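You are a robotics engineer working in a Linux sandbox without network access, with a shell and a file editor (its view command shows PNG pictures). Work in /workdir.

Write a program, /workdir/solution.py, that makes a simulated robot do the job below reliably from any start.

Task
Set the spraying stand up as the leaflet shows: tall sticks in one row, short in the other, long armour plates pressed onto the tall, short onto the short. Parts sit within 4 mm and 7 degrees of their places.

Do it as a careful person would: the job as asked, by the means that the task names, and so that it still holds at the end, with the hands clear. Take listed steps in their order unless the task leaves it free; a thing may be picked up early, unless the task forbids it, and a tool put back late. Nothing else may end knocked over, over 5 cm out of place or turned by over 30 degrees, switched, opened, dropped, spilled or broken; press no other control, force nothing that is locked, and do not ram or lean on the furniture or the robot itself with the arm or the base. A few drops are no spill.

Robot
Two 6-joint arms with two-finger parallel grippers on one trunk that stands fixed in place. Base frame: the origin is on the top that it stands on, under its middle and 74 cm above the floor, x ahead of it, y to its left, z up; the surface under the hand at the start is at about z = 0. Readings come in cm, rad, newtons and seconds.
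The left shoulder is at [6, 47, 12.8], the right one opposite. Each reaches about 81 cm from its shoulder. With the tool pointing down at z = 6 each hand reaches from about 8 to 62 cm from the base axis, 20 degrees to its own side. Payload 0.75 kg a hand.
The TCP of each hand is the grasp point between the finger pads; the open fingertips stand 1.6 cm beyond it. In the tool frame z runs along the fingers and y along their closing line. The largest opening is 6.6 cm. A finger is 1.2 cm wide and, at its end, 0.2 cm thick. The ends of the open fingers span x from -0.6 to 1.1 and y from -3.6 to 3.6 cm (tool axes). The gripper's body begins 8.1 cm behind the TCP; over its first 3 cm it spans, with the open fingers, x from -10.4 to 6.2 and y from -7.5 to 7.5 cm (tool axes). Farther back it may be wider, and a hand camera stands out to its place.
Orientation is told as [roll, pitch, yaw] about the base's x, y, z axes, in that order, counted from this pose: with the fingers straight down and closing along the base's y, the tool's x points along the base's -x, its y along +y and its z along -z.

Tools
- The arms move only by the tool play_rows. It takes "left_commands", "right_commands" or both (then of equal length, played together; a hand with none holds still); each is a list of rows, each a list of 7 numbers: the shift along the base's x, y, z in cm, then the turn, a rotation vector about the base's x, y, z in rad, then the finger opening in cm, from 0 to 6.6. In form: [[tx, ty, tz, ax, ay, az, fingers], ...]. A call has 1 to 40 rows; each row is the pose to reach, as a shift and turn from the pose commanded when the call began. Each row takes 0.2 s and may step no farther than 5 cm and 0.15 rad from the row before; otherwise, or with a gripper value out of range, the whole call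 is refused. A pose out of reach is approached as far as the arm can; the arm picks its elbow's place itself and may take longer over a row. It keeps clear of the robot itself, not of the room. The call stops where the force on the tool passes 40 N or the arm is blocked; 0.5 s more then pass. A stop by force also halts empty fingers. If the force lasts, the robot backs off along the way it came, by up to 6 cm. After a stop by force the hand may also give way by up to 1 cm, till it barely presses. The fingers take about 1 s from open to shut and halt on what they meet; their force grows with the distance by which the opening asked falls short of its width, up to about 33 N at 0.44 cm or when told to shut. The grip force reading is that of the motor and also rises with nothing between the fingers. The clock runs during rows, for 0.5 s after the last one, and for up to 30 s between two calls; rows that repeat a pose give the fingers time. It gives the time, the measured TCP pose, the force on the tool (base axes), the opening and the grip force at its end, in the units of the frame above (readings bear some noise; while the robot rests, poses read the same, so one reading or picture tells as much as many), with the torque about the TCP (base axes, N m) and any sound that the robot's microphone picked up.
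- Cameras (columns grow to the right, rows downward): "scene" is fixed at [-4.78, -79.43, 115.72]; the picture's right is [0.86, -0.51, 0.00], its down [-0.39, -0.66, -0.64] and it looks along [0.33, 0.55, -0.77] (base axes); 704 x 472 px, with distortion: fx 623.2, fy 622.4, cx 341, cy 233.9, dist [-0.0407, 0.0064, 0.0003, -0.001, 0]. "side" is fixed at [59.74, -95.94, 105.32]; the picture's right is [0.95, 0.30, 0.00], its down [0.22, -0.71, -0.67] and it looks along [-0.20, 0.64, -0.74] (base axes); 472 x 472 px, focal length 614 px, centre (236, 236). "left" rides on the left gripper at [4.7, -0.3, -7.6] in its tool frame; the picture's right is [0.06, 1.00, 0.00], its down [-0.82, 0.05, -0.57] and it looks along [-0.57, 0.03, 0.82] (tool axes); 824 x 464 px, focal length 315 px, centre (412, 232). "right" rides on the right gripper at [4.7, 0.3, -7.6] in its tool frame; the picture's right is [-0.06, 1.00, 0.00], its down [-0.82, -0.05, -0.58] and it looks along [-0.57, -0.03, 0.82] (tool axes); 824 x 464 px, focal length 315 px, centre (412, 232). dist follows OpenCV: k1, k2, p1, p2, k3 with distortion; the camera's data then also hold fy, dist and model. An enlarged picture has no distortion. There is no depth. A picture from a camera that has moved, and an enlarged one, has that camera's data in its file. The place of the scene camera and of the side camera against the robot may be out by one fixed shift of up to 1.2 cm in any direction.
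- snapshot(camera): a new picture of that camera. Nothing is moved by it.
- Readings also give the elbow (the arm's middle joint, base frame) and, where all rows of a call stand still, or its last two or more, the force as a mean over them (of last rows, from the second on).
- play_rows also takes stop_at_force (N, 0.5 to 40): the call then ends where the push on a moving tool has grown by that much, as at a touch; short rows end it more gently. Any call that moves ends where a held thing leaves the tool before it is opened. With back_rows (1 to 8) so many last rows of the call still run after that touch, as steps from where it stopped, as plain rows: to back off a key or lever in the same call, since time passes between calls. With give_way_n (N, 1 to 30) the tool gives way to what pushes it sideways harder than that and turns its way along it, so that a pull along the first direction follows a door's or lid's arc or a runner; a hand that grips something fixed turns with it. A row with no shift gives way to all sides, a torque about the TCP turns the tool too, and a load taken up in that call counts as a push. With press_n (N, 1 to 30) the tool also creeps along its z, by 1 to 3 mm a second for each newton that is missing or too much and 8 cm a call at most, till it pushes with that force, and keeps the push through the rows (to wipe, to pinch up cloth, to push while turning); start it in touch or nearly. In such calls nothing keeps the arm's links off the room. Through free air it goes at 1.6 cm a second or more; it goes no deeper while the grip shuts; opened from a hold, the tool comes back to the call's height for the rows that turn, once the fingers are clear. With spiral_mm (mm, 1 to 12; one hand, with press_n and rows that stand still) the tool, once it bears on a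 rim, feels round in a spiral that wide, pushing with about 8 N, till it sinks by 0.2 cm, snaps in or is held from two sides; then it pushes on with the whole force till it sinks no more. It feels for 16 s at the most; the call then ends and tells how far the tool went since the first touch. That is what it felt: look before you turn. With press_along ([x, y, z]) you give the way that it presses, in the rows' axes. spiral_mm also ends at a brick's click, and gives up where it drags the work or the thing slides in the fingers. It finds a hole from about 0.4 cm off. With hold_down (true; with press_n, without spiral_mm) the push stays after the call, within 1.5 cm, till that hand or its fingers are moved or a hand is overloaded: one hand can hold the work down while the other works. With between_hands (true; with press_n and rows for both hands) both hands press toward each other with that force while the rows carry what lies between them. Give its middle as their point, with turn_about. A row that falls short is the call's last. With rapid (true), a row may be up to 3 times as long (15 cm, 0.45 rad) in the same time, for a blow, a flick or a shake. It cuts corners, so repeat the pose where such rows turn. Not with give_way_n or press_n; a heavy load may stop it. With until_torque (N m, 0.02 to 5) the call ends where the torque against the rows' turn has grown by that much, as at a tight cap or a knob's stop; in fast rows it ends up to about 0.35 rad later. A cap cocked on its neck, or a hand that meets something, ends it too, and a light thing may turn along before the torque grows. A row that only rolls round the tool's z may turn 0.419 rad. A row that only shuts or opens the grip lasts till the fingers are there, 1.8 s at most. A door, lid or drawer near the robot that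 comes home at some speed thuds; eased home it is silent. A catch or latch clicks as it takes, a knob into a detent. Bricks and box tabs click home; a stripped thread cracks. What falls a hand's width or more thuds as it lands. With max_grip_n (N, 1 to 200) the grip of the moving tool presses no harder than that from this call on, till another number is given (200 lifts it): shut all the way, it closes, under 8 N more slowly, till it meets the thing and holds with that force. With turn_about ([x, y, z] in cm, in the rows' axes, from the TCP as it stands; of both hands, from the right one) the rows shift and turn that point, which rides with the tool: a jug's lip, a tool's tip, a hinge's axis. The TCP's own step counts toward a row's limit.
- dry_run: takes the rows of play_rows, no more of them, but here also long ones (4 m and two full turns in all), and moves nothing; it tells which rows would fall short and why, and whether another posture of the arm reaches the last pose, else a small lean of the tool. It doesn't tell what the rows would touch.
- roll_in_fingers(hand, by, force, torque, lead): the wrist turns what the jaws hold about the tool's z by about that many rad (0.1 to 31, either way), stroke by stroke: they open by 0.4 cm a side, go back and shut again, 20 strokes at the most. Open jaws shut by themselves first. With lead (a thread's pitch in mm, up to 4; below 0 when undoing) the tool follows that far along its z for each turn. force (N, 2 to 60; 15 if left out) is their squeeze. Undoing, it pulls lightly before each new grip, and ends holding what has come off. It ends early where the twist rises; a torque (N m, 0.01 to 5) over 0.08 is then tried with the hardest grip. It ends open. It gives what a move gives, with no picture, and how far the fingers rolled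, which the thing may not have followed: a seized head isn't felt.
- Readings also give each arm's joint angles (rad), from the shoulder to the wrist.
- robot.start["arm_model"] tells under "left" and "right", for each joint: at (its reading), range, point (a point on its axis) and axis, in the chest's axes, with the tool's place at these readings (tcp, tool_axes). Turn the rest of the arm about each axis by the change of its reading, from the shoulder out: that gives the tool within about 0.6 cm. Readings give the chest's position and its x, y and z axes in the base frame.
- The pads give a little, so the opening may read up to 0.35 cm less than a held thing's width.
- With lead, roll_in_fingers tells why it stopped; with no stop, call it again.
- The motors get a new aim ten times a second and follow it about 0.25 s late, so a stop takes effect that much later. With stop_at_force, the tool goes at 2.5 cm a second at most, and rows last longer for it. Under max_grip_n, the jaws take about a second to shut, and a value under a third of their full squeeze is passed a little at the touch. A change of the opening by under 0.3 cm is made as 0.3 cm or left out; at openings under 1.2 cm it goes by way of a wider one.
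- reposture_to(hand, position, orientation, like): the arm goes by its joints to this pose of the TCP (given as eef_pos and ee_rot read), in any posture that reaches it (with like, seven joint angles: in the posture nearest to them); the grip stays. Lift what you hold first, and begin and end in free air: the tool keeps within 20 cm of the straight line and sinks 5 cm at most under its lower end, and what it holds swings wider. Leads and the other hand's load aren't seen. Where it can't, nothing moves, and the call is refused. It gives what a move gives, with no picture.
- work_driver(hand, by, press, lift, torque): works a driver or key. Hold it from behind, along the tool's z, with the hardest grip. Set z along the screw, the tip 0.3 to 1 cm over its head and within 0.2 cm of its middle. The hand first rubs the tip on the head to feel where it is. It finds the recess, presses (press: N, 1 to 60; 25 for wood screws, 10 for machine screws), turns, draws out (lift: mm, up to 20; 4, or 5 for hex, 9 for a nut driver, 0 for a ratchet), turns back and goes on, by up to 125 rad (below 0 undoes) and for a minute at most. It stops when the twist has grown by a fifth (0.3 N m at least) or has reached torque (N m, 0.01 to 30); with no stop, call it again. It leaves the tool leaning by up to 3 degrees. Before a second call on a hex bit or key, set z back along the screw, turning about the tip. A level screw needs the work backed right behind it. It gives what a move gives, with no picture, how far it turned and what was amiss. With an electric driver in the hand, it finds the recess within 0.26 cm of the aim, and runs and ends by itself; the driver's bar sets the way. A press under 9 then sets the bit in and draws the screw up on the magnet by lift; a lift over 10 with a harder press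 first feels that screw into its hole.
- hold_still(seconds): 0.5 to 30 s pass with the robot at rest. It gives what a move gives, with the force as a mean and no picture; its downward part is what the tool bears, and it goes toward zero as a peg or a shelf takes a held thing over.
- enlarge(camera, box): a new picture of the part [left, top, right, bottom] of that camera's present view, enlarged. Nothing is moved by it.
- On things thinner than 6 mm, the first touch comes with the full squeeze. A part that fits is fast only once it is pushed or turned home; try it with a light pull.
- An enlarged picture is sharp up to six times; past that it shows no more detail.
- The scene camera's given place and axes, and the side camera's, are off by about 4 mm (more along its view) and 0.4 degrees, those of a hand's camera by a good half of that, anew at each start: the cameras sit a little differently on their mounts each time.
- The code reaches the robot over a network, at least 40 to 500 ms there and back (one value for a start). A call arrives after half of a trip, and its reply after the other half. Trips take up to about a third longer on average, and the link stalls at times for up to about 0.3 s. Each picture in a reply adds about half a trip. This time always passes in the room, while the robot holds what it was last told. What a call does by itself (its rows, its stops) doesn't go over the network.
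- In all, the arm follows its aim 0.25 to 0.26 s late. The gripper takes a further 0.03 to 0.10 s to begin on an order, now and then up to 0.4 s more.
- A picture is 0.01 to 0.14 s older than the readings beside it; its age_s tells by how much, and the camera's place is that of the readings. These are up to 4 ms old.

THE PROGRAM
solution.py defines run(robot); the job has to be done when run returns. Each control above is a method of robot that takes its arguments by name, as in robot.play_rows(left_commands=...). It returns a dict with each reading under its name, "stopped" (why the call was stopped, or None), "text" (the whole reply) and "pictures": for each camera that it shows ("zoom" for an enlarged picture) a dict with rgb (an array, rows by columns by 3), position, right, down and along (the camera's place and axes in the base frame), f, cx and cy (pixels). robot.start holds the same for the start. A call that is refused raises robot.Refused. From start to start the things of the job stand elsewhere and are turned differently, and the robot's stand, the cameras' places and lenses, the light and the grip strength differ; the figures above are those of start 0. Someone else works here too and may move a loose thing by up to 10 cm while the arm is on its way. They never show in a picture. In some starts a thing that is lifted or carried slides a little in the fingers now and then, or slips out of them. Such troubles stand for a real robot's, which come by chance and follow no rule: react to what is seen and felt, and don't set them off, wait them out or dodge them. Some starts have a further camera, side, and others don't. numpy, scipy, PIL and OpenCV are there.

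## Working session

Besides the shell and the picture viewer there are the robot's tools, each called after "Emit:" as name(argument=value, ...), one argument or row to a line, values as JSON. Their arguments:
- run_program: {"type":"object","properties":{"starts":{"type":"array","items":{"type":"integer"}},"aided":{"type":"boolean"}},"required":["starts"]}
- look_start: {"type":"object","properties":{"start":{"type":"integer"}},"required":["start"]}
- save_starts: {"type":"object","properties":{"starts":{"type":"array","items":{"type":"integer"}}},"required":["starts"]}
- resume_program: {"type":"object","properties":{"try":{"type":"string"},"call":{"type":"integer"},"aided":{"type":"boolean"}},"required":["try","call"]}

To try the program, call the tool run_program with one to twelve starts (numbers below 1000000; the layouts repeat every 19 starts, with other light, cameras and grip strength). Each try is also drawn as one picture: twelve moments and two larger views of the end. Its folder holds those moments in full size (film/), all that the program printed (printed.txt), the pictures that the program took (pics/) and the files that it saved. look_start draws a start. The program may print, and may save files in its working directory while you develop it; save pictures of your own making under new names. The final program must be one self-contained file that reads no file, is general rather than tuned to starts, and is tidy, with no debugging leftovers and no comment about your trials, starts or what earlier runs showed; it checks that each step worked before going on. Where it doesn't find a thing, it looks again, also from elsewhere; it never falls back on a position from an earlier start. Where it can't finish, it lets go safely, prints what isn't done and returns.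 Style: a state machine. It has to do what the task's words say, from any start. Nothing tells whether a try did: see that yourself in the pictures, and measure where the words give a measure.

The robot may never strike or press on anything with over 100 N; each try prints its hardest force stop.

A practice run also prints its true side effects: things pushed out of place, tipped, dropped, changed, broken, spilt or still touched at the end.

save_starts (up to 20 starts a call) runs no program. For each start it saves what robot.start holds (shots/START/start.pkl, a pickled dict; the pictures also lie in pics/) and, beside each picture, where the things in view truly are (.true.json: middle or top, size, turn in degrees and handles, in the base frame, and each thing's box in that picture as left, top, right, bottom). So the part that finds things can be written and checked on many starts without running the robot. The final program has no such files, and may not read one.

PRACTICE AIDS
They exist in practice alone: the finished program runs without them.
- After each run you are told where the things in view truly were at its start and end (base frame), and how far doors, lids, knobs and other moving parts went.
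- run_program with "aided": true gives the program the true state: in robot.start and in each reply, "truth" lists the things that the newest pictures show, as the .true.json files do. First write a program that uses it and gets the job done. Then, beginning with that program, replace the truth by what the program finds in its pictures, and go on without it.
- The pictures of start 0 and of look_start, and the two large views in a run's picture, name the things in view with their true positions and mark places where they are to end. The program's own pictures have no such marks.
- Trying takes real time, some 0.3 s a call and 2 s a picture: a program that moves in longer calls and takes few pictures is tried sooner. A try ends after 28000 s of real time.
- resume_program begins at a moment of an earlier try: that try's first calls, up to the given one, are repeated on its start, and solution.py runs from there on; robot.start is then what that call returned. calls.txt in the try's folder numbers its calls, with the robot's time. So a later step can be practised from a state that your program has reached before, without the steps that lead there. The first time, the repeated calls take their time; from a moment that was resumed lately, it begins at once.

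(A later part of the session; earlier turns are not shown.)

```bash
cd /workdir; ls; wc -l src/*.py; cat src/90_job.py
```

```text
__pycache__
dev
pics
runs
shots
solution.py
src
src_016
src_018
src_019
src_028
src_029
start0
v
   138 src/10_head.py
   116 src/20_kin.py
   213 src/25_arm.py
   224 src/30_view.py
   173 src/40_locate.py
   410 src/50_things.py
   347 src/60_world.py
   309 src/70_plan.py
    94 src/80_hold.py
   486 src/90_job.py
  2510 total
# -------------------------------------------------------- the state machine

class State(enum.Enum):
    ORIENT = "calibrate the arms and find the fixtures"
    CHOOSE = "decide which part goes where next"
    SEARCH = "look for parts that are not accounted for"
    APPROACH = "hover over the part and measure it"
    GRIP = "close the fingers on the part"
    CARRY = "bring the part over its place"
    ALIGN = "line the part up just above its place"
    INSERT = "put a stick into its hole"
    PRESS = "press a plate onto its stick"
    SET_DOWN = "lay a part on the mat"
    LAY_ASIDE = "get rid of a part that is held badly"
    RELEASE = "let go and draw back"
    CHECK = "see that the part is where it was put"
    THUMB = "press a stiff plate home with the shut fingers"
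    TURN = "turn a mounted plate into line"
    INSPECT = "look over the whole stand"
    RECOVER = "get clear after a step went wrong"
    FINISH = "park the arms and report"


class Job:
    # Tool poses for the first looks, for the left arm: offset from the mat's middle, yaw and lean in degrees.
    SURVEY = [((0, 37, 25), -90, -10), ((-8, 25, 22), 0, -15), ((-10, 20, 20), -180, -5),
              ((4, 17, 20), -70, 5), ((-6, 22, 17), -45, 20), ((6, 32, 20), 40, 0)]
    MAX_TROUBLES, MAX_SEARCHES, MAX_INSPECTIONS, MAX_STATES = 40, 14, 16, 1200
    MAX_FAILURES = 5
    SKEW_TOLERANCE = 3.5 * DEG

    def __init__(self, robot):
        self.robot = robot
        self.random = np.random.default_rng(0)
        self.balance = {name: white_balance(picture["rgb"]) for name, picture in robot.start["pictures"].items()}
        self.world = self.locator = self.arm = None
        self.leg = self.hold = self.place = self.goal = None
        self.twist, self.opening = np.eye(4), WIDE_OPEN
        self.troubles = self.searches = self.inspections = 0
        self.cleared, self.inspected = set(), set()

    def run(self):
        state = State.ORIENT
        for _ in range(self.MAX_STATES):
            state = self.step(state)
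            if state is State.FINISH or self.troubles > self.MAX_TROUBLES:
                break
        if self.hold:
            self.step(State.LAY_ASIDE)
        self.step(State.FINISH)

    def step(self, state):
        try:
            return getattr(self, state.name.lower())()
        except (Trouble, self.robot.Refused) as trouble:
            print(f"Could not {state.value}: {trouble}")
            self.troubles += 1
            return State.FINISH if state is State.ORIENT else State.RECOVER

    # Looking and moving

    def look(self):
        name = self.arm.name
        picture = self.robot.snapshot(camera=name)["pictures"][name]
        if self.balance[name] is None:
            self.balance[name] = white_balance(picture["rgb"])
        view = View(picture, self.balance["scene"] if self.balance[name] is None else self.balance[name])
        view.marks = self.locator.locate(self.arm, view)
        return view

    def try_travel(self, T, opening=None):
        """Takes the tool to the pose T, if there is a free way; empty fingers open so far."""
        arm = self.arm
        balls = self.hold.balls() if self.hold else hand_balls(max(arm.opening, opening))
        waypoints = Room(self.world, arm).path(arm.joints_for(T), balls)
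        if waypoints is not None:
            arm.grip = arm.grip if self.hold else opening
            arm.move(waypoints)
        return waypoints is not None

    def travel(self, T, opening=None):
        if not self.try_travel(T, opening):
            raise Trouble(f"there is no free way for the {self.arm.name} arm")

    def park(self):
        self.travel(pose(self.arm.kin.shoulder + (27, 0, 11), tool_rotation(0, 10 * DEG)), self.arm.grip)

    def use(self, arm):
        """Makes this arm the one at work; the other one waits at its own side."""
        if self.arm not in (None, arm):
            self.park()
        self.arm = arm

    def look_at(self, points, weights):
        vantage = find_vantage(self.world, points, weights, self.arm, self.random)
        if vantage is None:
            raise Trouble("no arm can get a view")
        self.use(vantage[0])
        self.travel(vantage[1], WIDE_OPEN)
        return self.look()

    def survey(self, arm, jitter):
        self.use(arm)
        views = []
        for shift, yaw, lean in self.SURVEY:
            position = self.world.mat[:3, 3] + np.multiply(shift, (1, arm.side, 1))
            position[:2] += self.random.uniform(-jitter, jitter, 2)
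            self.travel(pose(position, tool_rotation(yaw * arm.side * DEG, lean * DEG)), WIDE_OPEN)
            views.append(self.look())
        return [view for view in views if view.marks]

    def find_racks_and_leaflet(self, views):
        """Seeks them in these views; tells whether both racks are known now."""
        world = self.world
        for kind in (TALL_STICK, SHORT_STICK):
            rack = None if kind in world.racks else find_rack(views, world.mat, kind)
            if rack is not None:
                world.add_rack(kind, rack, views)
        world.leaflet = find_leaflet(views, world.mat)
        return len(world.racks) == 2

    def measure_hold(self, strict=True):
        """Looks how the part sits in the fingers; unless strict, it is enough that they feel it."""
        view = self.look()
        if self.hold.lost or (not self.hold.measure(view, self.world) and strict):
            raise Trouble(f"the {self.hold.kind.name} does not show in the fingers")
        return view

    def place_pose(self):
        """The pose in which the held part is to be let go."""
        return (self.world.seat(*self.place.mount) if self.place.mount else self.place.T) @ self.twist

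    def over_place(self, height):
        """The point so far above where the held part's foot is to end."""
        return apply(self.place_pose(), (height - self.hold.kind.half[2]) * EZ)

    def miss(self):
        """How far the held part's foot is beside its place, and how far above it."""
        gap = apply(self.arm.tool, self.hold.foot) - self.over_place(0)
        return np.linalg.norm(gap[:2]), gap[2]

    def reach_mounted(self, T):
        """Hovers over the mounted plate in question as if it had the pose T; returns the leg that grips it so."""
        part = self.world.mounted[self.place.mount]
        part.failures += 1
        self.inspected.clear()
        self.leg = leg = find_handle(self.world, part, T)
        if leg is None:
            raise Trouble(f"the {part.kind.name} is out of reach")
        self.use(leg.arm)
        self.travel(backed(T @ leg.grasp, BACK_OFF), leg.opening)
        self.look()
        return leg

    # Choosing

    def blocked_later(self):
        """A leg that moves a plate from where the growing rows would wall it in, or None."""
        world, later = self.world, copy.copy(self.world)
        stand = Solids([(world.calibration.stand, (*STAND_HALF, STAND_TOP))])
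        for part in world.loose:
            kind, earlier = part.kind, list(STEPS)[:list(STEPS).index(part.kind)]
            pending = {place.mount: Part(other, place.T) for other in earlier for place in world.open_places(other)}
            if isinstance(kind, Stick) or not pending or part in self.cleared or stand.distance(part.centre) > 5.9:
                continue
            later.loose = [other for other in world.loose if other.kind not in earlier]
            later.mounted = {**world.mounted, **pending}
            now, then = (Planner(state, kind, [part]).route(state.resting_places(kind), direct=True)
                         for state in (world, later))
            if now and (then is None or then.cost > now.cost + 1.5) and part.failures < 3:
                return Planner(world, kind, [part]).route(world.resting_places(kind, upright=True)) or now
            self.cleared.add(part)
        return None

    def next_leg(self, kind):
        """The next leg towards the place that is begun or, else, the one that is hardest to fill."""
        world = self.world
        parts = [part for part in world.loose if part.kind is kind and part.failures < self.MAX_FAILURES]
        planner = Planner(world, kind, parts)
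        places = [place for place in world.open_places(kind) if world.is_free(kind, place.T)]
        for choice in ([place for place in places if place.mount == self.goal], places):
            routes = [(leg, place) for place in choice for leg in [planner.route([place])] if leg]
            if routes:
                leg, place = max(routes, key=lambda route: route[0].cost)
                self.goal = place.mount
                return leg
        for part in world.loose:
            if not all(world.is_free(kind, place.T, only=part) for place in world.open_places(kind)):
                return Planner(world, part.kind, [part]).route(world.resting_places(part.kind))
        return None

    def touch_up(self):
        """The state that sets right a mounted plate which is not home or not in line, or None."""
        for mount, part in self.world.mounted.items():
            if isinstance(part.kind, Plate) and part.failures < self.MAX_FAILURES:
                self.place = Place(self.world.seat(*mount), mount=mount)
                if not part.home and part.failures < self.MAX_FAILURES - 1:
                    return State.THUMB
                if abs(self.world.skew(mount)) > self.SKEW_TOLERANCE:
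                    return State.TURN
        return None

    # States

    def orient(self):
        pictures = self.robot.start["pictures"]
        fixed = [name for name in ("scene", "side") if self.balance.get(name) is not None]
        mat = find_mat([View(pictures[name], self.balance[name]) for name in fixed]) if fixed else None
        if mat is None:
            raise Trouble("the mat does not show")
        calibration = Calibration(("left", "right"), np.r_[mat[:2, 3], 0])
        arms = [Arm(self.robot, name, calibration) for name in ("left", "right")]
        self.world, self.locator, self.arm = World(calibration, mat, arms), Locator(calibration, mat), arms[1]
        views = {arm: [] for arm in arms}
        for turn, arm in enumerate(3 * arms):
            views[arm] = views[arm][-3:] + self.survey(arm, 3.0 * (turn > 1))
            seen = sum(views.values(), [])
            stand = find_stand(seen, mat) if seen and not self.locator.stand_known else None
            if stand is not None:
                calibration.x[:3], self.locator.stand_known = stand, True
            if self.locator.stand_known and min(map(len, views.values())) >= 3 and self.find_racks_and_leaflet(seen):
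                self.world.suspect()
                for view in seen:
                    self.world.scan(view)
                return State.CHOOSE
        raise Trouble("the stand or a rack of sticks does not show")

    def choose(self):
        world, self.leg = self.world, None
        kind = next((kind for kind in STEPS if world.open_places(kind)), None)
        state = self.touch_up()
        if state or kind is None:
            return state or State.INSPECT
        if any(world.missing(kind) > 0 for kind in STEPS) and self.searches < self.MAX_SEARCHES:
            return State.SEARCH
        self.leg = self.blocked_later() or self.next_leg(kind)
        if self.leg is None:
            self.searches, self.troubles = 0, self.troubles + 5
            world.loose = [part for part in world.loose if part.kind is not kind]
            world.suspect()
            raise Trouble(f"no {kind.name} is in sight and in reach")
        return State.APPROACH

    def search(self):
        world = self.world
        self.searches += 1
        doubtful = [part.centre + 0.7 * EZ for part in world.loose if isinstance(part.kind, Plate)
                    and max((sight.scale_at(part.centre) for sight in part.sights), default=0) < 12]
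        world.scan(self.look_at(np.vstack([world.cells, *doubtful]), np.r_[world.unseen + 1e-6, [3.0] * len(doubtful)]))
        if all(world.missing(kind) <= 0 for kind in STEPS):
            self.searches = 0
        return State.CHOOSE

    def approach(self):
        leg, world = self.leg, self.world
        part, kind = leg.part, leg.part.kind
        part.failures += 0.4
        self.inspected.clear()
        self.use(leg.arm)
        for _ in range(3):
            hover = backed(part.T @ leg.grasp, BACK_OFF)
            self.travel(hover, leg.opening)
            view = self.look()
            if not world.study(part, view):
                world.forget(part)
            world.scan(view)
            leg.opening = Room(world, self.arm, part).opening_for(part.T @ leg.grasp, leg.width)
            if part not in world.loose or part.kind is not kind or leg.opening is None:
                break
            if is_near(hover, backed(part.T @ leg.grasp, BACK_OFF), 1.0, 8 * DEG):
                return State.GRIP
        return State.CHOOSE

    def grip(self):
        leg, arm, part = self.leg, self.arm, self.leg.part
        part.failures += 0.6
        arm.grip, before = leg.opening, part.T
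        arm.glide(backed(part.T @ leg.grasp, 2.2))
        if not self.world.study(part, self.look()) or not is_near(before, part.T, 0.6, 10 * DEG):
            raise Trouble(f"the {part.kind.name} is not where it was")
        if arm.settle(part.T @ leg.grasp, Hold.PADS[:3, 3]) > 0.5:
            raise Trouble(f"the fingers do not get down to the {part.kind.name}")
        hold = Hold(arm, part, leg.width)
        arm.set_grip(0)
        if not leg.width - 0.45 < arm.opening < leg.width + 0.6:
            raise Trouble(f"the fingers closed to {arm.opening} cm on a {part.kind.name}")
        self.hold, self.place, self.twist = hold, leg.place, np.eye(4)
        self.world.loose.remove(part)
        if isinstance(part.kind, Stick) and part.upright:
            arm.creep(hold.pinch, part.centre * [1, 1, 0] + (apply(arm.tool, hold.pinch)[2] + 1.2) * EZ, stride=0.65)
        arm.glide(shifted(arm.tool, (part.centre[2] + LIFT - apply(arm.tool, hold.T[:3, 3])[2]) * EZ), speed=1.0)
        return State.CARRY

    def carry(self):
        hold, world = self.hold, self.world
        hold.attempts += 1
        if hold.attempts > 9:
            return State.LAY_ASIDE
        self.measure_hold(strict=False)
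        room, grasps = Room(world, self.arm), Grasps([(inv(hold.T), hold.width, 0.0, hold.firm)])
        places = []
        if hold.attempts <= 6:
            places = [self.place] + (world.open_places(hold.kind) if self.place.mount else [])
        for place in places + world.resting_places(hold.kind):
            on_mat = not (place.mount or place.in_hole)
            reach = Reach([room], hold.kind, place, grasps, hold.kind.SETTLING if on_mat else (0,))
            reach.check(0, 0)
            if np.isfinite(reach.best[0, 0]) and world.is_ready(hold.kind, place):
                chosen, self.opening = reach.choices[0, 0]
                self.place, self.twist = place, inv(place.T) @ chosen
                if self.try_travel(shifted(chosen @ inv(hold.T), LIFT * EZ)):
                    return State.ALIGN
        return State.LAY_ASIDE

    def align(self):
        hold, arm, place = self.hold, self.arm, self.place
        before = hold.T
        self.world.scan(self.measure_hold(strict=False))
        if not is_near(before, hold.T, 0.8, 8 * DEG) or not self.world.is_ready(hold.kind, place):
            return State.CARRY
        if not (place.mount or place.in_hole):
            return State.SET_DOWN
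        if np.linalg.norm(offset(self.place_pose(), arm.tool @ hold.T)[3:]) > 2 * DEG or self.miss()[0] > 0.5:
            arm.glide(shifted(self.place_pose() @ inv(hold.T), (LIFT - 0.3) * EZ), speed=1.0)
        stick = isinstance(hold.kind, Stick)
        arm.creep(hold.foot, self.over_place(0.4 + (Stick.PEG if stick else Stick.PIN)), stride=0.7)
        for _ in range(3):
            self.measure_hold()
            if self.miss()[0] < 0.17:
                return State.INSERT if stick else State.PRESS
            arm.trim(hold.foot, self.over_place(0))
        raise Trouble(f"the {hold.kind.name} does not come over its place")

    def insert(self):
        """The peg is led most of the way and slides home by itself: held askew, it would jam and lift the stand."""
        hold, arm = self.hold, self.arm
        self.world.calibration.loosen_stand()
        arm.creep(hold.foot, self.over_place(Stick.PEG - 0.8))
        self.measure_hold()
        aside, height = self.miss()
        if aside > 0.4 or height > Stick.PEG - 0.35:
            raise Trouble(f"the {hold.kind.name} misses its hole")
        arm.creep(hold.pinch, self.over_place(0.5 + np.linalg.norm(hold.pinch - hold.foot)))
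        return State.RELEASE

    def press(self):
        """The plate is tried lightly on its pin, and eased again, before it is loaded."""
        hold, arm = self.hold, self.arm
        self.world.calibration.loosen_stand()
        snaps = arm.snaps
        for height in (0.0, 1.1, 0.0):
            if arm.snaps == snaps:
                arm.creep(hold.foot, self.over_place(height))
        if arm.snaps == snaps and self.miss()[1] < 0.8:
            for _ in arm.push(hold.foot, self.over_place(0.25)[2], (6, 9, 12, 15, 18, 20, 22, 24, 26)):
                if arm.snaps > snaps or not -0.45 < self.miss()[1] < 0.65:
                    break
            arm.relax()
        hold.part.home = arm.snaps > snaps
        if not hold.part.home:
            self.measure_hold()
            if self.miss()[1] < -0.8:
                self.world.strike_off((hold.kind.stick, self.place.mount[1]))
            if not is_near(arm.tool @ hold.T, self.place_pose(), 0.5, 10 * DEG):
                raise Trouble(f"the {hold.kind.name} does not go onto its pin")
        return State.RELEASE

    def set_down(self):
        self.arm.settle(shifted(self.place_pose() @ inv(self.hold.T), 0.08 * EZ), self.hold.T[:3, 3])
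        return State.RELEASE

    def lay_aside(self):
        arm, hold = self.arm, self.hold
        tool = next((tool for tool in find_drops(self.world, hold) if self.try_travel(shifted(tool, LIFT * EZ))), None)
        self.look()
        if tool is None:
            room = Room(self.world, arm)
            falls = np.arange(0, 30, 0.2)
            gaps = np.minimum(*room.gaps(arm.joints_for([shifted(arm.tool, -fall * EZ) for fall in falls]), hold.balls()))
            tool = shifted(arm.tool, -falls[np.argmin(gaps > 0.2)] * EZ)
        arm.settle(tool, hold.T[:3, 3])
        arm.set_grip(arm.opening + 1.5)
        self.hold, self.searches = None, 0
        self.world.suspect(apply(arm.tool, hold.T[:3, 3]))
        arm.glide(backed(arm.tool, BACK_OFF))
        self.world.scan(self.look())
        return State.CHOOSE

    def release(self):
        arm, part, place = self.arm, self.hold.part, self.place
        arm.set_grip(self.opening)
        self.hold = self.leg = None
        part.T, part.sights, part.failures, part.failed_grasps = place.T, [], 0, []
        if place.mount:
            self.world.mounted[place.mount] = part
        else:
            self.world.loose.append(part)
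        arm.glide(backed(arm.tool, BACK_OFF))
        return State.CHECK

    def check(self):
        view = self.look()
        if self.place.mount:
            self.world.verify(self.place.mount, view)
        self.world.scan(view)
        return State.CHOOSE

    def thumb(self):
        leg = self.reach_mounted(self.place.T)
        arm, part, seat, snaps = self.arm, leg.part, self.world.seat(*self.place.mount), self.arm.snaps
        arm.set_grip(0)
        tool, top = seat @ leg.grasp, apply(seat, part.kind.half * EZ)
        tip = min(finger_corners(0, 1, FINGER[:1])[::2], key=lambda corner: apply(tool, corner)[2])
        arm.glide(shifted(tool, top + 1.4 * EZ - apply(tool, tip)), speed=1.0)
        arm.trim(tip, top)
        arm.creep(tip, top + 0.6 * EZ)
        if np.linalg.norm((apply(arm.tool, tip) - top)[:2]) > 0.35:
            raise Trouble(f"the fingers do not come over the {part.kind.name}")
        for _ in arm.push(tip, top[2] + 0.2, range(8, 37, 4)):
            if arm.snaps > snaps or apply(arm.tool, tip)[2] < top[2] - 0.6:
                break
        arm.relax()
        part.home = arm.snaps > snaps
        arm.glide(shifted(backed(arm.tool, BACK_OFF - 2), EZ))
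        arm.set_grip(WIDE_OPEN)
        return State.CHECK

    def turn(self):
        """Fingers that shut on a plate's sides turn it, with its stick, into line with themselves."""
        mount = self.place.mount
        skew = self.world.skew(mount)
        twist = flat_pose(0, 0, skew - np.clip(skew, -20 * DEG, 20 * DEG))
        leg = self.reach_mounted(self.place.T @ twist)
        arm, aim = self.arm, self.world.seat(*mount) @ twist
        arm.glide(backed(aim @ leg.grasp, 2.2))
        if arm.settle(aim @ leg.grasp, Hold.PADS[:3, 3]) > 0.4:
            raise Trouble(f"the fingers do not get round the {leg.part.kind.name}")
        arm.set_grip(0)
        arm.set_grip(leg.opening)
        leg.part.T = aim
        arm.glide(backed(arm.tool, BACK_OFF))
        return State.CHECK

    def inspect(self):
        world = self.world
        waiting = [mount for mount in world.mounted if isinstance(mount[0], Plate) and mount not in self.inspected]
        if not waiting or self.inspections >= self.MAX_INSPECTIONS:
            return State.FINISH
        self.inspections += 1
        view = self.look_at(np.array([world.seat(*mount)[:3, 3] + 0.8 * EZ for mount in waiting]), np.ones(len(waiting)))
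        self.inspected.update(mount for mount in waiting if world.verify(mount, view))
        return State.CHOOSE

    def recover(self):
        arm, hold = self.arm, self.hold
        if hold and not hold.lost:
            aside, height = self.miss()
            if aside < 2 and height < LIFT - 0.5:
                arm.creep(hold.foot, apply(arm.tool, hold.foot) + (LIFT - max(height, 0)) * EZ)
            return State.CARRY
        if hold:
            self.hold, self.searches = None, 0
            self.world.suspect(arm.tool[:3, 3])
        elif self.leg:
            self.leg.part.failed_grasps.append((self.leg.arm, self.leg.part.T @ self.leg.grasp))
        arm.set_grip(max(arm.opening + 1.0, 3.0))
        if np.minimum(*Room(self.world, arm).gaps(arm.q, hand_balls(arm.opening))) < 1.5:
            arm.glide(backed(arm.tool, 4.0))
        self.world.scan(self.look())
        return State.CHOOSE

    def finish(self):
        mounted = self.world.mounted if self.world else {}
        undone = [f"{kind.name} {hole % 4 + 1}" for kind, holes in STEPS.items() for hole in holes
                  if (kind, hole) not in mounted or (isinstance(kind, Plate) and not (
                      mounted[kind, hole].home and abs(self.world.skew((kind, hole))) < 7 * DEG))]
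        print("Not done: " + ", ".join(undone) if undone else "The stand is set up.")
        if self.arm:
            self.park()
        return State.FINISH


def run(robot):
    Job(robot).run()
```

```bash
cd /workdir; cat src/10_head.py src/25_arm.py
```

```text
"""Sets up the spraying stand: tall sticks, long plates, short sticks, short plates.

The arms are calibrated as they work, from what the hand cameras see of the
mat's grid and the stand's rings. Every part is located, picked, measured in
the fingers, put in its place and then checked in a new picture.
Lengths are in cm, angles in rad; poses are 4 x 4 matrices in the base frame.
"""
import copy
import enum
import itertools
from dataclasses import dataclass, field

import cv2
import numpy as np
from numpy.linalg import inv
from scipy.ndimage import gaussian_filter1d
from scipy.optimize import least_squares
from scipy.spatial.transform import Rotation

DEG = np.pi / 180
PIXEL_CENTRE = 0.5
EX, EY, EZ = np.eye(3)
CORNERS = np.array(list(itertools.product((-1, 1), repeat=3)))
LATTICE = np.mgrid[-1:1:9j, -1:1:5j, -1:1:9j].reshape(3, -1).T

# Sizes of the things on the table.
MAT_HALF = np.array([15.0, 40.0])
MAT_TOP = 0.8
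GRID_STEP = 5.0
GRID_MARGIN = 2.0
LABEL = np.array([[x, y, MAT_TOP] for x in (-15.1, -13.2) for y in (21.5, 37.7)])
STAND_HALF = np.array([5.8, 11.3])
STAND_TOP = 3.2
HOLE_PITCH = 5.4
RING_RADIUS = 0.78
RACK_HALF = np.array([1.8, 10.0, 0.95])
RACK_TOP = 2.7
RACK_HOLES = np.array([[0, y, RACK_HALF[2]] for y in (-7.5, -2.5, 2.5, 7.5)])
LEAFLET_WIDTH, LEAFLET_LENGTH, LEAFLET_SLOPE = 42.5, 28.0, 56 * DEG
HOLES = np.array([[row * HOLE_PITCH / 2, col * HOLE_PITCH / 2, STAND_TOP]
                  for row in (1, -1) for col in (-3, -1, 1, 3)])


class Trouble(Exception):
    """A step did not work; the state machine decides what to do about it."""


# ---------------------------------------------------------------- geometry

def unit(v):
    v = np.asarray(v, float)
    return v / np.maximum(np.linalg.norm(v, axis=-1, keepdims=True), 1e-12)


def rot(vector):
    return Rotation.from_rotvec(vector).as_matrix()


def rotvec(matrix):
    return Rotation.from_matrix(matrix).as_rotvec()


def pose(position=(0, 0, 0), rotation=None):
    T = np.eye(4)
    T[:3, 3] = position
    if rotation is not None:
        T[:3, :3] = rotation
    return T


def flat_pose(x, y, yaw, z=0.0):
    return pose((x, y, z), rot(EZ * yaw))


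def apply(T, points):
    return np.asarray(points, float) @ T[:3, :3].T + T[:3, 3]


def shifted(T, shift):
    T = np.array(T)
    T[..., :3, 3] += shift
    return T


def backed(T, distance):
    """Tool poses drawn back along their fingers."""
    return shifted(T, -distance * T[..., :3, 2])


def nudged(T, step):
    """T shifted by step[:3] and turned by step[3:], both in its own axes."""
    return T @ pose(step[:3], rot(step[3:]))


def offset(A, B):
    """The step that nudges A onto B."""
    D = inv(A) @ B
    return np.r_[D[:3, 3], rotvec(D[:3, :3])]


def is_near(A, B, distance, angle):
    step = offset(A, B)
    return np.linalg.norm(step[:3]) < distance and np.linalg.norm(step[3:]) < angle


def angle_between(a, b):
    return float(np.arccos(np.clip(unit(a) @ unit(b), -1, 1)))


def angle_about(axis, a, b):
    """Signed angle about axis from a to b; a and b may be stacks of vectors."""
    a = a - (a @ axis)[..., None] * axis
    b = b - (b @ axis)[..., None] * axis
    return np.arctan2(np.cross(a, b) @ axis, np.sum(a * b, -1))


def wrap(angle):
    return (angle + np.pi) % (2 * np.pi) - np.pi


def ramp(value, low, high):
    return np.clip((value - low) / (high - low), 0, 1)


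def orthonormal(columns):
    u, _, v = np.linalg.svd(np.array(columns, float).T)
    return u @ v


def camera_pose(picture):
    return pose(picture["position"], orthonormal([picture[key] for key in ("right", "down", "along")]))


def tool_rotation(yaw, lean=0.0):
    """Fingers down, then leant towards the heading yaw; the camera trails behind."""
    return rot(EZ * yaw) @ rot(-EY * lean) @ np.diag([-1.0, 1.0, -1.0])


# -------------------------------------------------------------------- arms

WIDE_OPEN = 6.6
FINGER_TIP = 1.65
# Cross-sections of a finger in tool axes: z, x from, x to, gap behind the pad, thickness.
FINGER = np.array([[FINGER_TIP, -0.35, 0.7, 0.0, 0.2], [0.0, -1.0, 0.95, 0.05, 0.9], [-2.0, -2.0, 1.45, 0.2, 1.8],
                   [-4.6, -3.2, 2.5, 0.4, 2.7], [-5.6, -3.0, 2.4, 0.4, 2.7]])
# Balls that cover the rest of the hand, in tool axes: x, y, z, radius.
HAND_BODY = np.array([[x, y, -8.6, 1.7] for x in (-1.4, 1.4) for y in np.linspace(-6.3, 6.3, 8)]
                     + [[4.8, y, -8.7, 1.9] for y in (-0.7, 0.7)] + [[3.2, 0, -11.0, 2.2]]
                     + [[x, 0, -11.7, 3.0] for x in (-4.5, -7.3, -10.0)]
                     + [[0, y, -12.0, 3.3] for y in (-2, 2)] + [[0, 0, -16.0, 3.5], [0, 0, -20.0, 4.0]])


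def finger_corners(opening, side, sections=FINGER):
    return np.array([[x, side * (opening / 2 + y), z]
                     for z, x0, x1, y0, y1 in sections for x in (x0, x1) for y in (y0, y1)])


def finger_skin():
    """Small balls spread over the surface of the shut finger on the +y side."""
    balls = []
    for z in (FINGER_TIP, 1.0, 0.3, -0.5, -1.3, -2.2, -3.3, -4.6, -6.2):
        x0, x1, y0, y1 = (np.interp(-z, -FINGER[:, 0], FINGER[:, k]) for k in range(1, 5))
        balls += [[x, y, z, 0.2 * ramp(-z, 0, 4)]
                  for x in np.linspace(x0, x1, int((x1 - x0) / 1.3) + 2) for y in (y0, y1)]
    return np.array(balls)


FINGER_SKIN = finger_skin()


def hand_balls(opening):
    finger = FINGER_SKIN + [0, opening / 2, 0, 0]
    return np.vstack([finger, finger * [1, -1, 1, 1], HAND_BODY])


class Arm:
    """One arm: where its hand truly is, and moves that allow for the joints' friction and give."""
    FRICTION = np.array([2.5, 10.5, 7.5, 3.0, 3.0, 2.5]) * 1e-3
    STICKING = np.array([0, 1, 1, 0, 0, 0])
    STIFFNESS = np.array([90, 280, 340, 60, 220, 50]) * 100.0

    def __init__(self, robot, name, calibration):
        self.robot, self.name, self.calibration = robot, name, calibration
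        start = robot.start
        self.kin = Kinematics(start["arm_model"][name], np.array(start["chest position"]))
        self.side = np.sign(self.kin.shoulder[1])
        self.grip = WIDE_OPEN
        self.snaps = self.looks = 0
        self.read(start)
        self.eye = inv(self.kin.forward(self.q)) @ camera_pose(start["pictures"][name])
        self.command = self.q_seen = self.q

    def read(self, reply):
        angles = Rotation.from_euler("xyz", reply[self.name + "_ee_rot"]).as_matrix()
        q = self.kin.inverse(pose(reply[self.name + "_eef_pos"], angles @ tool_rotation(0)))
        joints = np.array(reply[self.name + "_joint angles"])[Kinematics.MOVING]
        self.q = (q + joints) / 2 if np.all(np.abs(q - joints) < 0.02) else joints
        self.opening = reply[self.name + "_opening"]
        self.snaps += "snap" in str(reply.get("heard", ""))

    def read_camera(self, camera):
        """Takes the joints' state from a picture's camera pose, and averages the camera's place on the hand."""
        self.looks += 1
        if self.looks < 6:
            self.eye = nudged(self.eye, offset(self.eye, inv(self.kin.forward(self.q)) @ camera) / (self.looks + 1))
        q = self.kin.inverse(camera @ inv(self.eye))
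        self.q = q if np.all(np.abs(q - self.q) < 0.02) else self.q
        self.calibration.forget_play(self.name, self.q - self.q_seen)
        self.q_seen = self.q

    def _bias(self, q, errors):
        C = Calibration
        return errors[..., C.OFFSET] + errors[..., C.PLAY] + errors[..., C.SAG] * self.kin.gravity_arms(q)

    def tool_at(self, q, errors=None):
        """The true tool pose at these joint readings."""
        errors = self.calibration.errors(self.name) if errors is None else errors
        T = self.kin.forward(q + self._bias(q, errors))
        T[..., :3, 3] += errors[..., Calibration.BASE]
        return T

    def camera_in_tool(self, errors=None):
        errors = self.calibration.errors(self.name) if errors is None else errors
        return nudged(self.eye, errors[Calibration.EYE])

    @property
    def tool(self):
        return self.tool_at(self.q)

    def joints_for(self, T):
        """The joint readings at which the tool truly has the poses T."""
        errors = self.calibration.errors(self.name)
        q = self.kin.inverse(shifted(np.asarray(T), -errors[Calibration.BASE]))
        return q - self._bias(q - errors[Calibration.OFFSET], errors)

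    def bones(self, q):
        """The true tool poses, and the places of shoulder, elbow and wrist."""
        errors = self.calibration.errors(self.name)
        tools, points, _ = self.kin.chain(q + self._bias(q, errors))
        return shifted(tools, errors[Calibration.BASE]), points[..., [1, 2, 4], :] + errors[Calibration.BASE]

    def play(self, commands):
        """Sends joint commands as rows; returns why the call stopped, or None."""
        origin, poses = self.kin.forward(self.command), self.kin.forward(commands)
        rows = np.c_[poses[:, :3, 3] - origin[:3, 3], rotvec(poses[:, :3, :3] @ origin[:3, :3].T),
                     np.full(len(poses), self.grip)]
        reply = self.robot.play_rows(**{self.name + "_commands": rows.tolist()})
        self.read(reply)
        stopped = reply["stopped"] or next((reply[key] for key in reply if "out of reach" in key), None)
        self.command = self.q if stopped else commands[-1]
        return stopped

    def run(self, commands):
        for part in np.array_split(np.array(commands), -(-len(commands) // 22)):
            stopped = self.play(part)
            if stopped:
                raise Trouble(f"the {self.name} arm was stopped: {stopped}")

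    def _eased(self, a, b, speed):
        """Joint commands from a to b, gentle at both ends and within the limits of a row."""
        poses = self.kin.forward(np.linspace(a, b, 21))
        shift = np.linalg.norm(np.diff(poses[:, :3, 3], axis=0), axis=1).max() * 20
        turn = np.linalg.norm(rotvec(poses[1:, :3, :3] @ poses[:-1, :3, :3].swapaxes(1, 2)), axis=1).max() * 20
        count = max(1, int(np.ceil(max(shift / speed, turn / 0.135))))
        pace = np.ones(1) if count == 1 else np.r_[0.5, np.ones(count - 1), 0.5]
        return list(a + (np.cumsum(pace) / pace.sum())[:, None] * (b - a))

    def move(self, waypoints, speed=4.0):
        """Moves through joint waypoints, each command leading its goal by the joint's friction."""
        if not np.all(np.isfinite(waypoints)):
            raise Trouble(f"a pose is out of the {self.name} arm's reach")
        start = q = self.q
        lead, commands = self.command - q, []
        for goal in waypoints:
            command = q + lead
            lead = lead + (np.sign(goal - q) * self.FRICTION - lead) * ramp(np.abs(goal - q), 0.0008, 0.003)
            commands += self._eased(command, goal + lead, speed)
            q = goal
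        lead = lead * self.STICKING
        self.run(commands + commands[-1:] + [q + lead])
        lag = np.clip(self.command - self.q, -self.FRICTION, self.FRICTION)
        self.command = self.q + np.where(np.abs(q - start) > 0.015, lead, lag)

    def glide(self, T, speed=1.5):
        """Moves the tool straight to the pose T."""
        start, way = self.tool, offset(self.tool, T)
        count = int(np.ceil(max(np.linalg.norm(way[:3]) / 1.5, np.linalg.norm(way[3:]) / 0.1, 1)))
        self.move(self.joints_for([nudged(start, way * k / count) for k in range(1, count + 1)]), speed)

    def _levers(self, point):
        """How a point of the tool moves with each joint."""
        tool, pivots, axes = self.kin.chain(self.q)
        return np.cross(axes, apply(tool, point) - pivots).T

    def _sidestep(self, point, target):
        """The change, in the joints that stick least, that brings a point of the tool plumb over target."""
        ease = np.array([1.0, 0.0, 0.0, 1.5, 2.0, 0.0])
        J = self._levers(point)[:2] * ease
        return ease * (J.T @ np.linalg.solve(J @ J.T + 9 * np.eye(2), (target - apply(self.tool, point))[:2]))

    def trim(self, point, target, tolerance=0.1):
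        for _ in range(3):
            if np.linalg.norm((target - apply(self.tool, point))[:2]) > tolerance:
                self.move([self.q + self._sidestep(point, target)], speed=1.0)

    def creep(self, point, target, stride=0.5):
        """Takes a point of the tool up or down to target in short steps that keep it plumb; stops if held up."""
        way, stalls = np.sign(target[2] - apply(self.tool, point)[2]), 0
        while stalls < 2:
            height = apply(self.tool, point)[2]
            left = way * (target[2] - height)
            if left < 0.12:
                break
            step = left / np.ceil(left / stride) + 0.2 * (stalls > 0 and left > 0.45)
            here, there = self.joints_for([self.tool, shifted(self.tool, way * step * EZ)])
            self.move([self.q + there - here + 0.8 * self._sidestep(point, target)], speed=0.6)
            stalls = 0 if way * (apply(self.tool, point)[2] - height) > 0.3 * step else stalls + 1

    def settle(self, T, point, speed=1.0):
        """Glides to the pose T and brings a point of the tool to its place there; returns the miss."""
        target = apply(T, point)
        for _ in range(2):
            self.glide(T, speed)
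            if abs(apply(self.tool, point)[2] - target[2]) < 0.12:
                break
        self.trim(point, target)
        if abs(apply(self.tool, point)[2] - target[2]) > 0.22:
            self.creep(point, target)
        return np.linalg.norm(apply(self.tool, point) - target)

    def push(self, point, height, forces):
        """Presses a point of the tool down on something about so high, by each force in turn, and keeps it plumb."""
        tool, start, levers = self.kin.forward(self.q), apply(self.tool, point), self._levers(point)
        aside, drop = np.zeros(2), min(height - start[2], 0)
        for force in forces:
            give = -levers[2] * force / self.STIFFNESS
            command = (self.kin.inverse(shifted(tool, np.r_[aside, drop]))
                       + give + np.tanh(give / self.FRICTION) * self.FRICTION)
            self.run([(command + self.command) / 2, command, command])
            yield force
            gone = apply(self.tool, point) - start
            aside, drop = aside - 0.5 * gone[:2], gone[2]

    def relax(self):
        self.run(self._eased(self.command, self.q, 1.5))

        self.grip = float(min(opening, WIDE_OPEN))
        self.run([self.command] * 3)
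```

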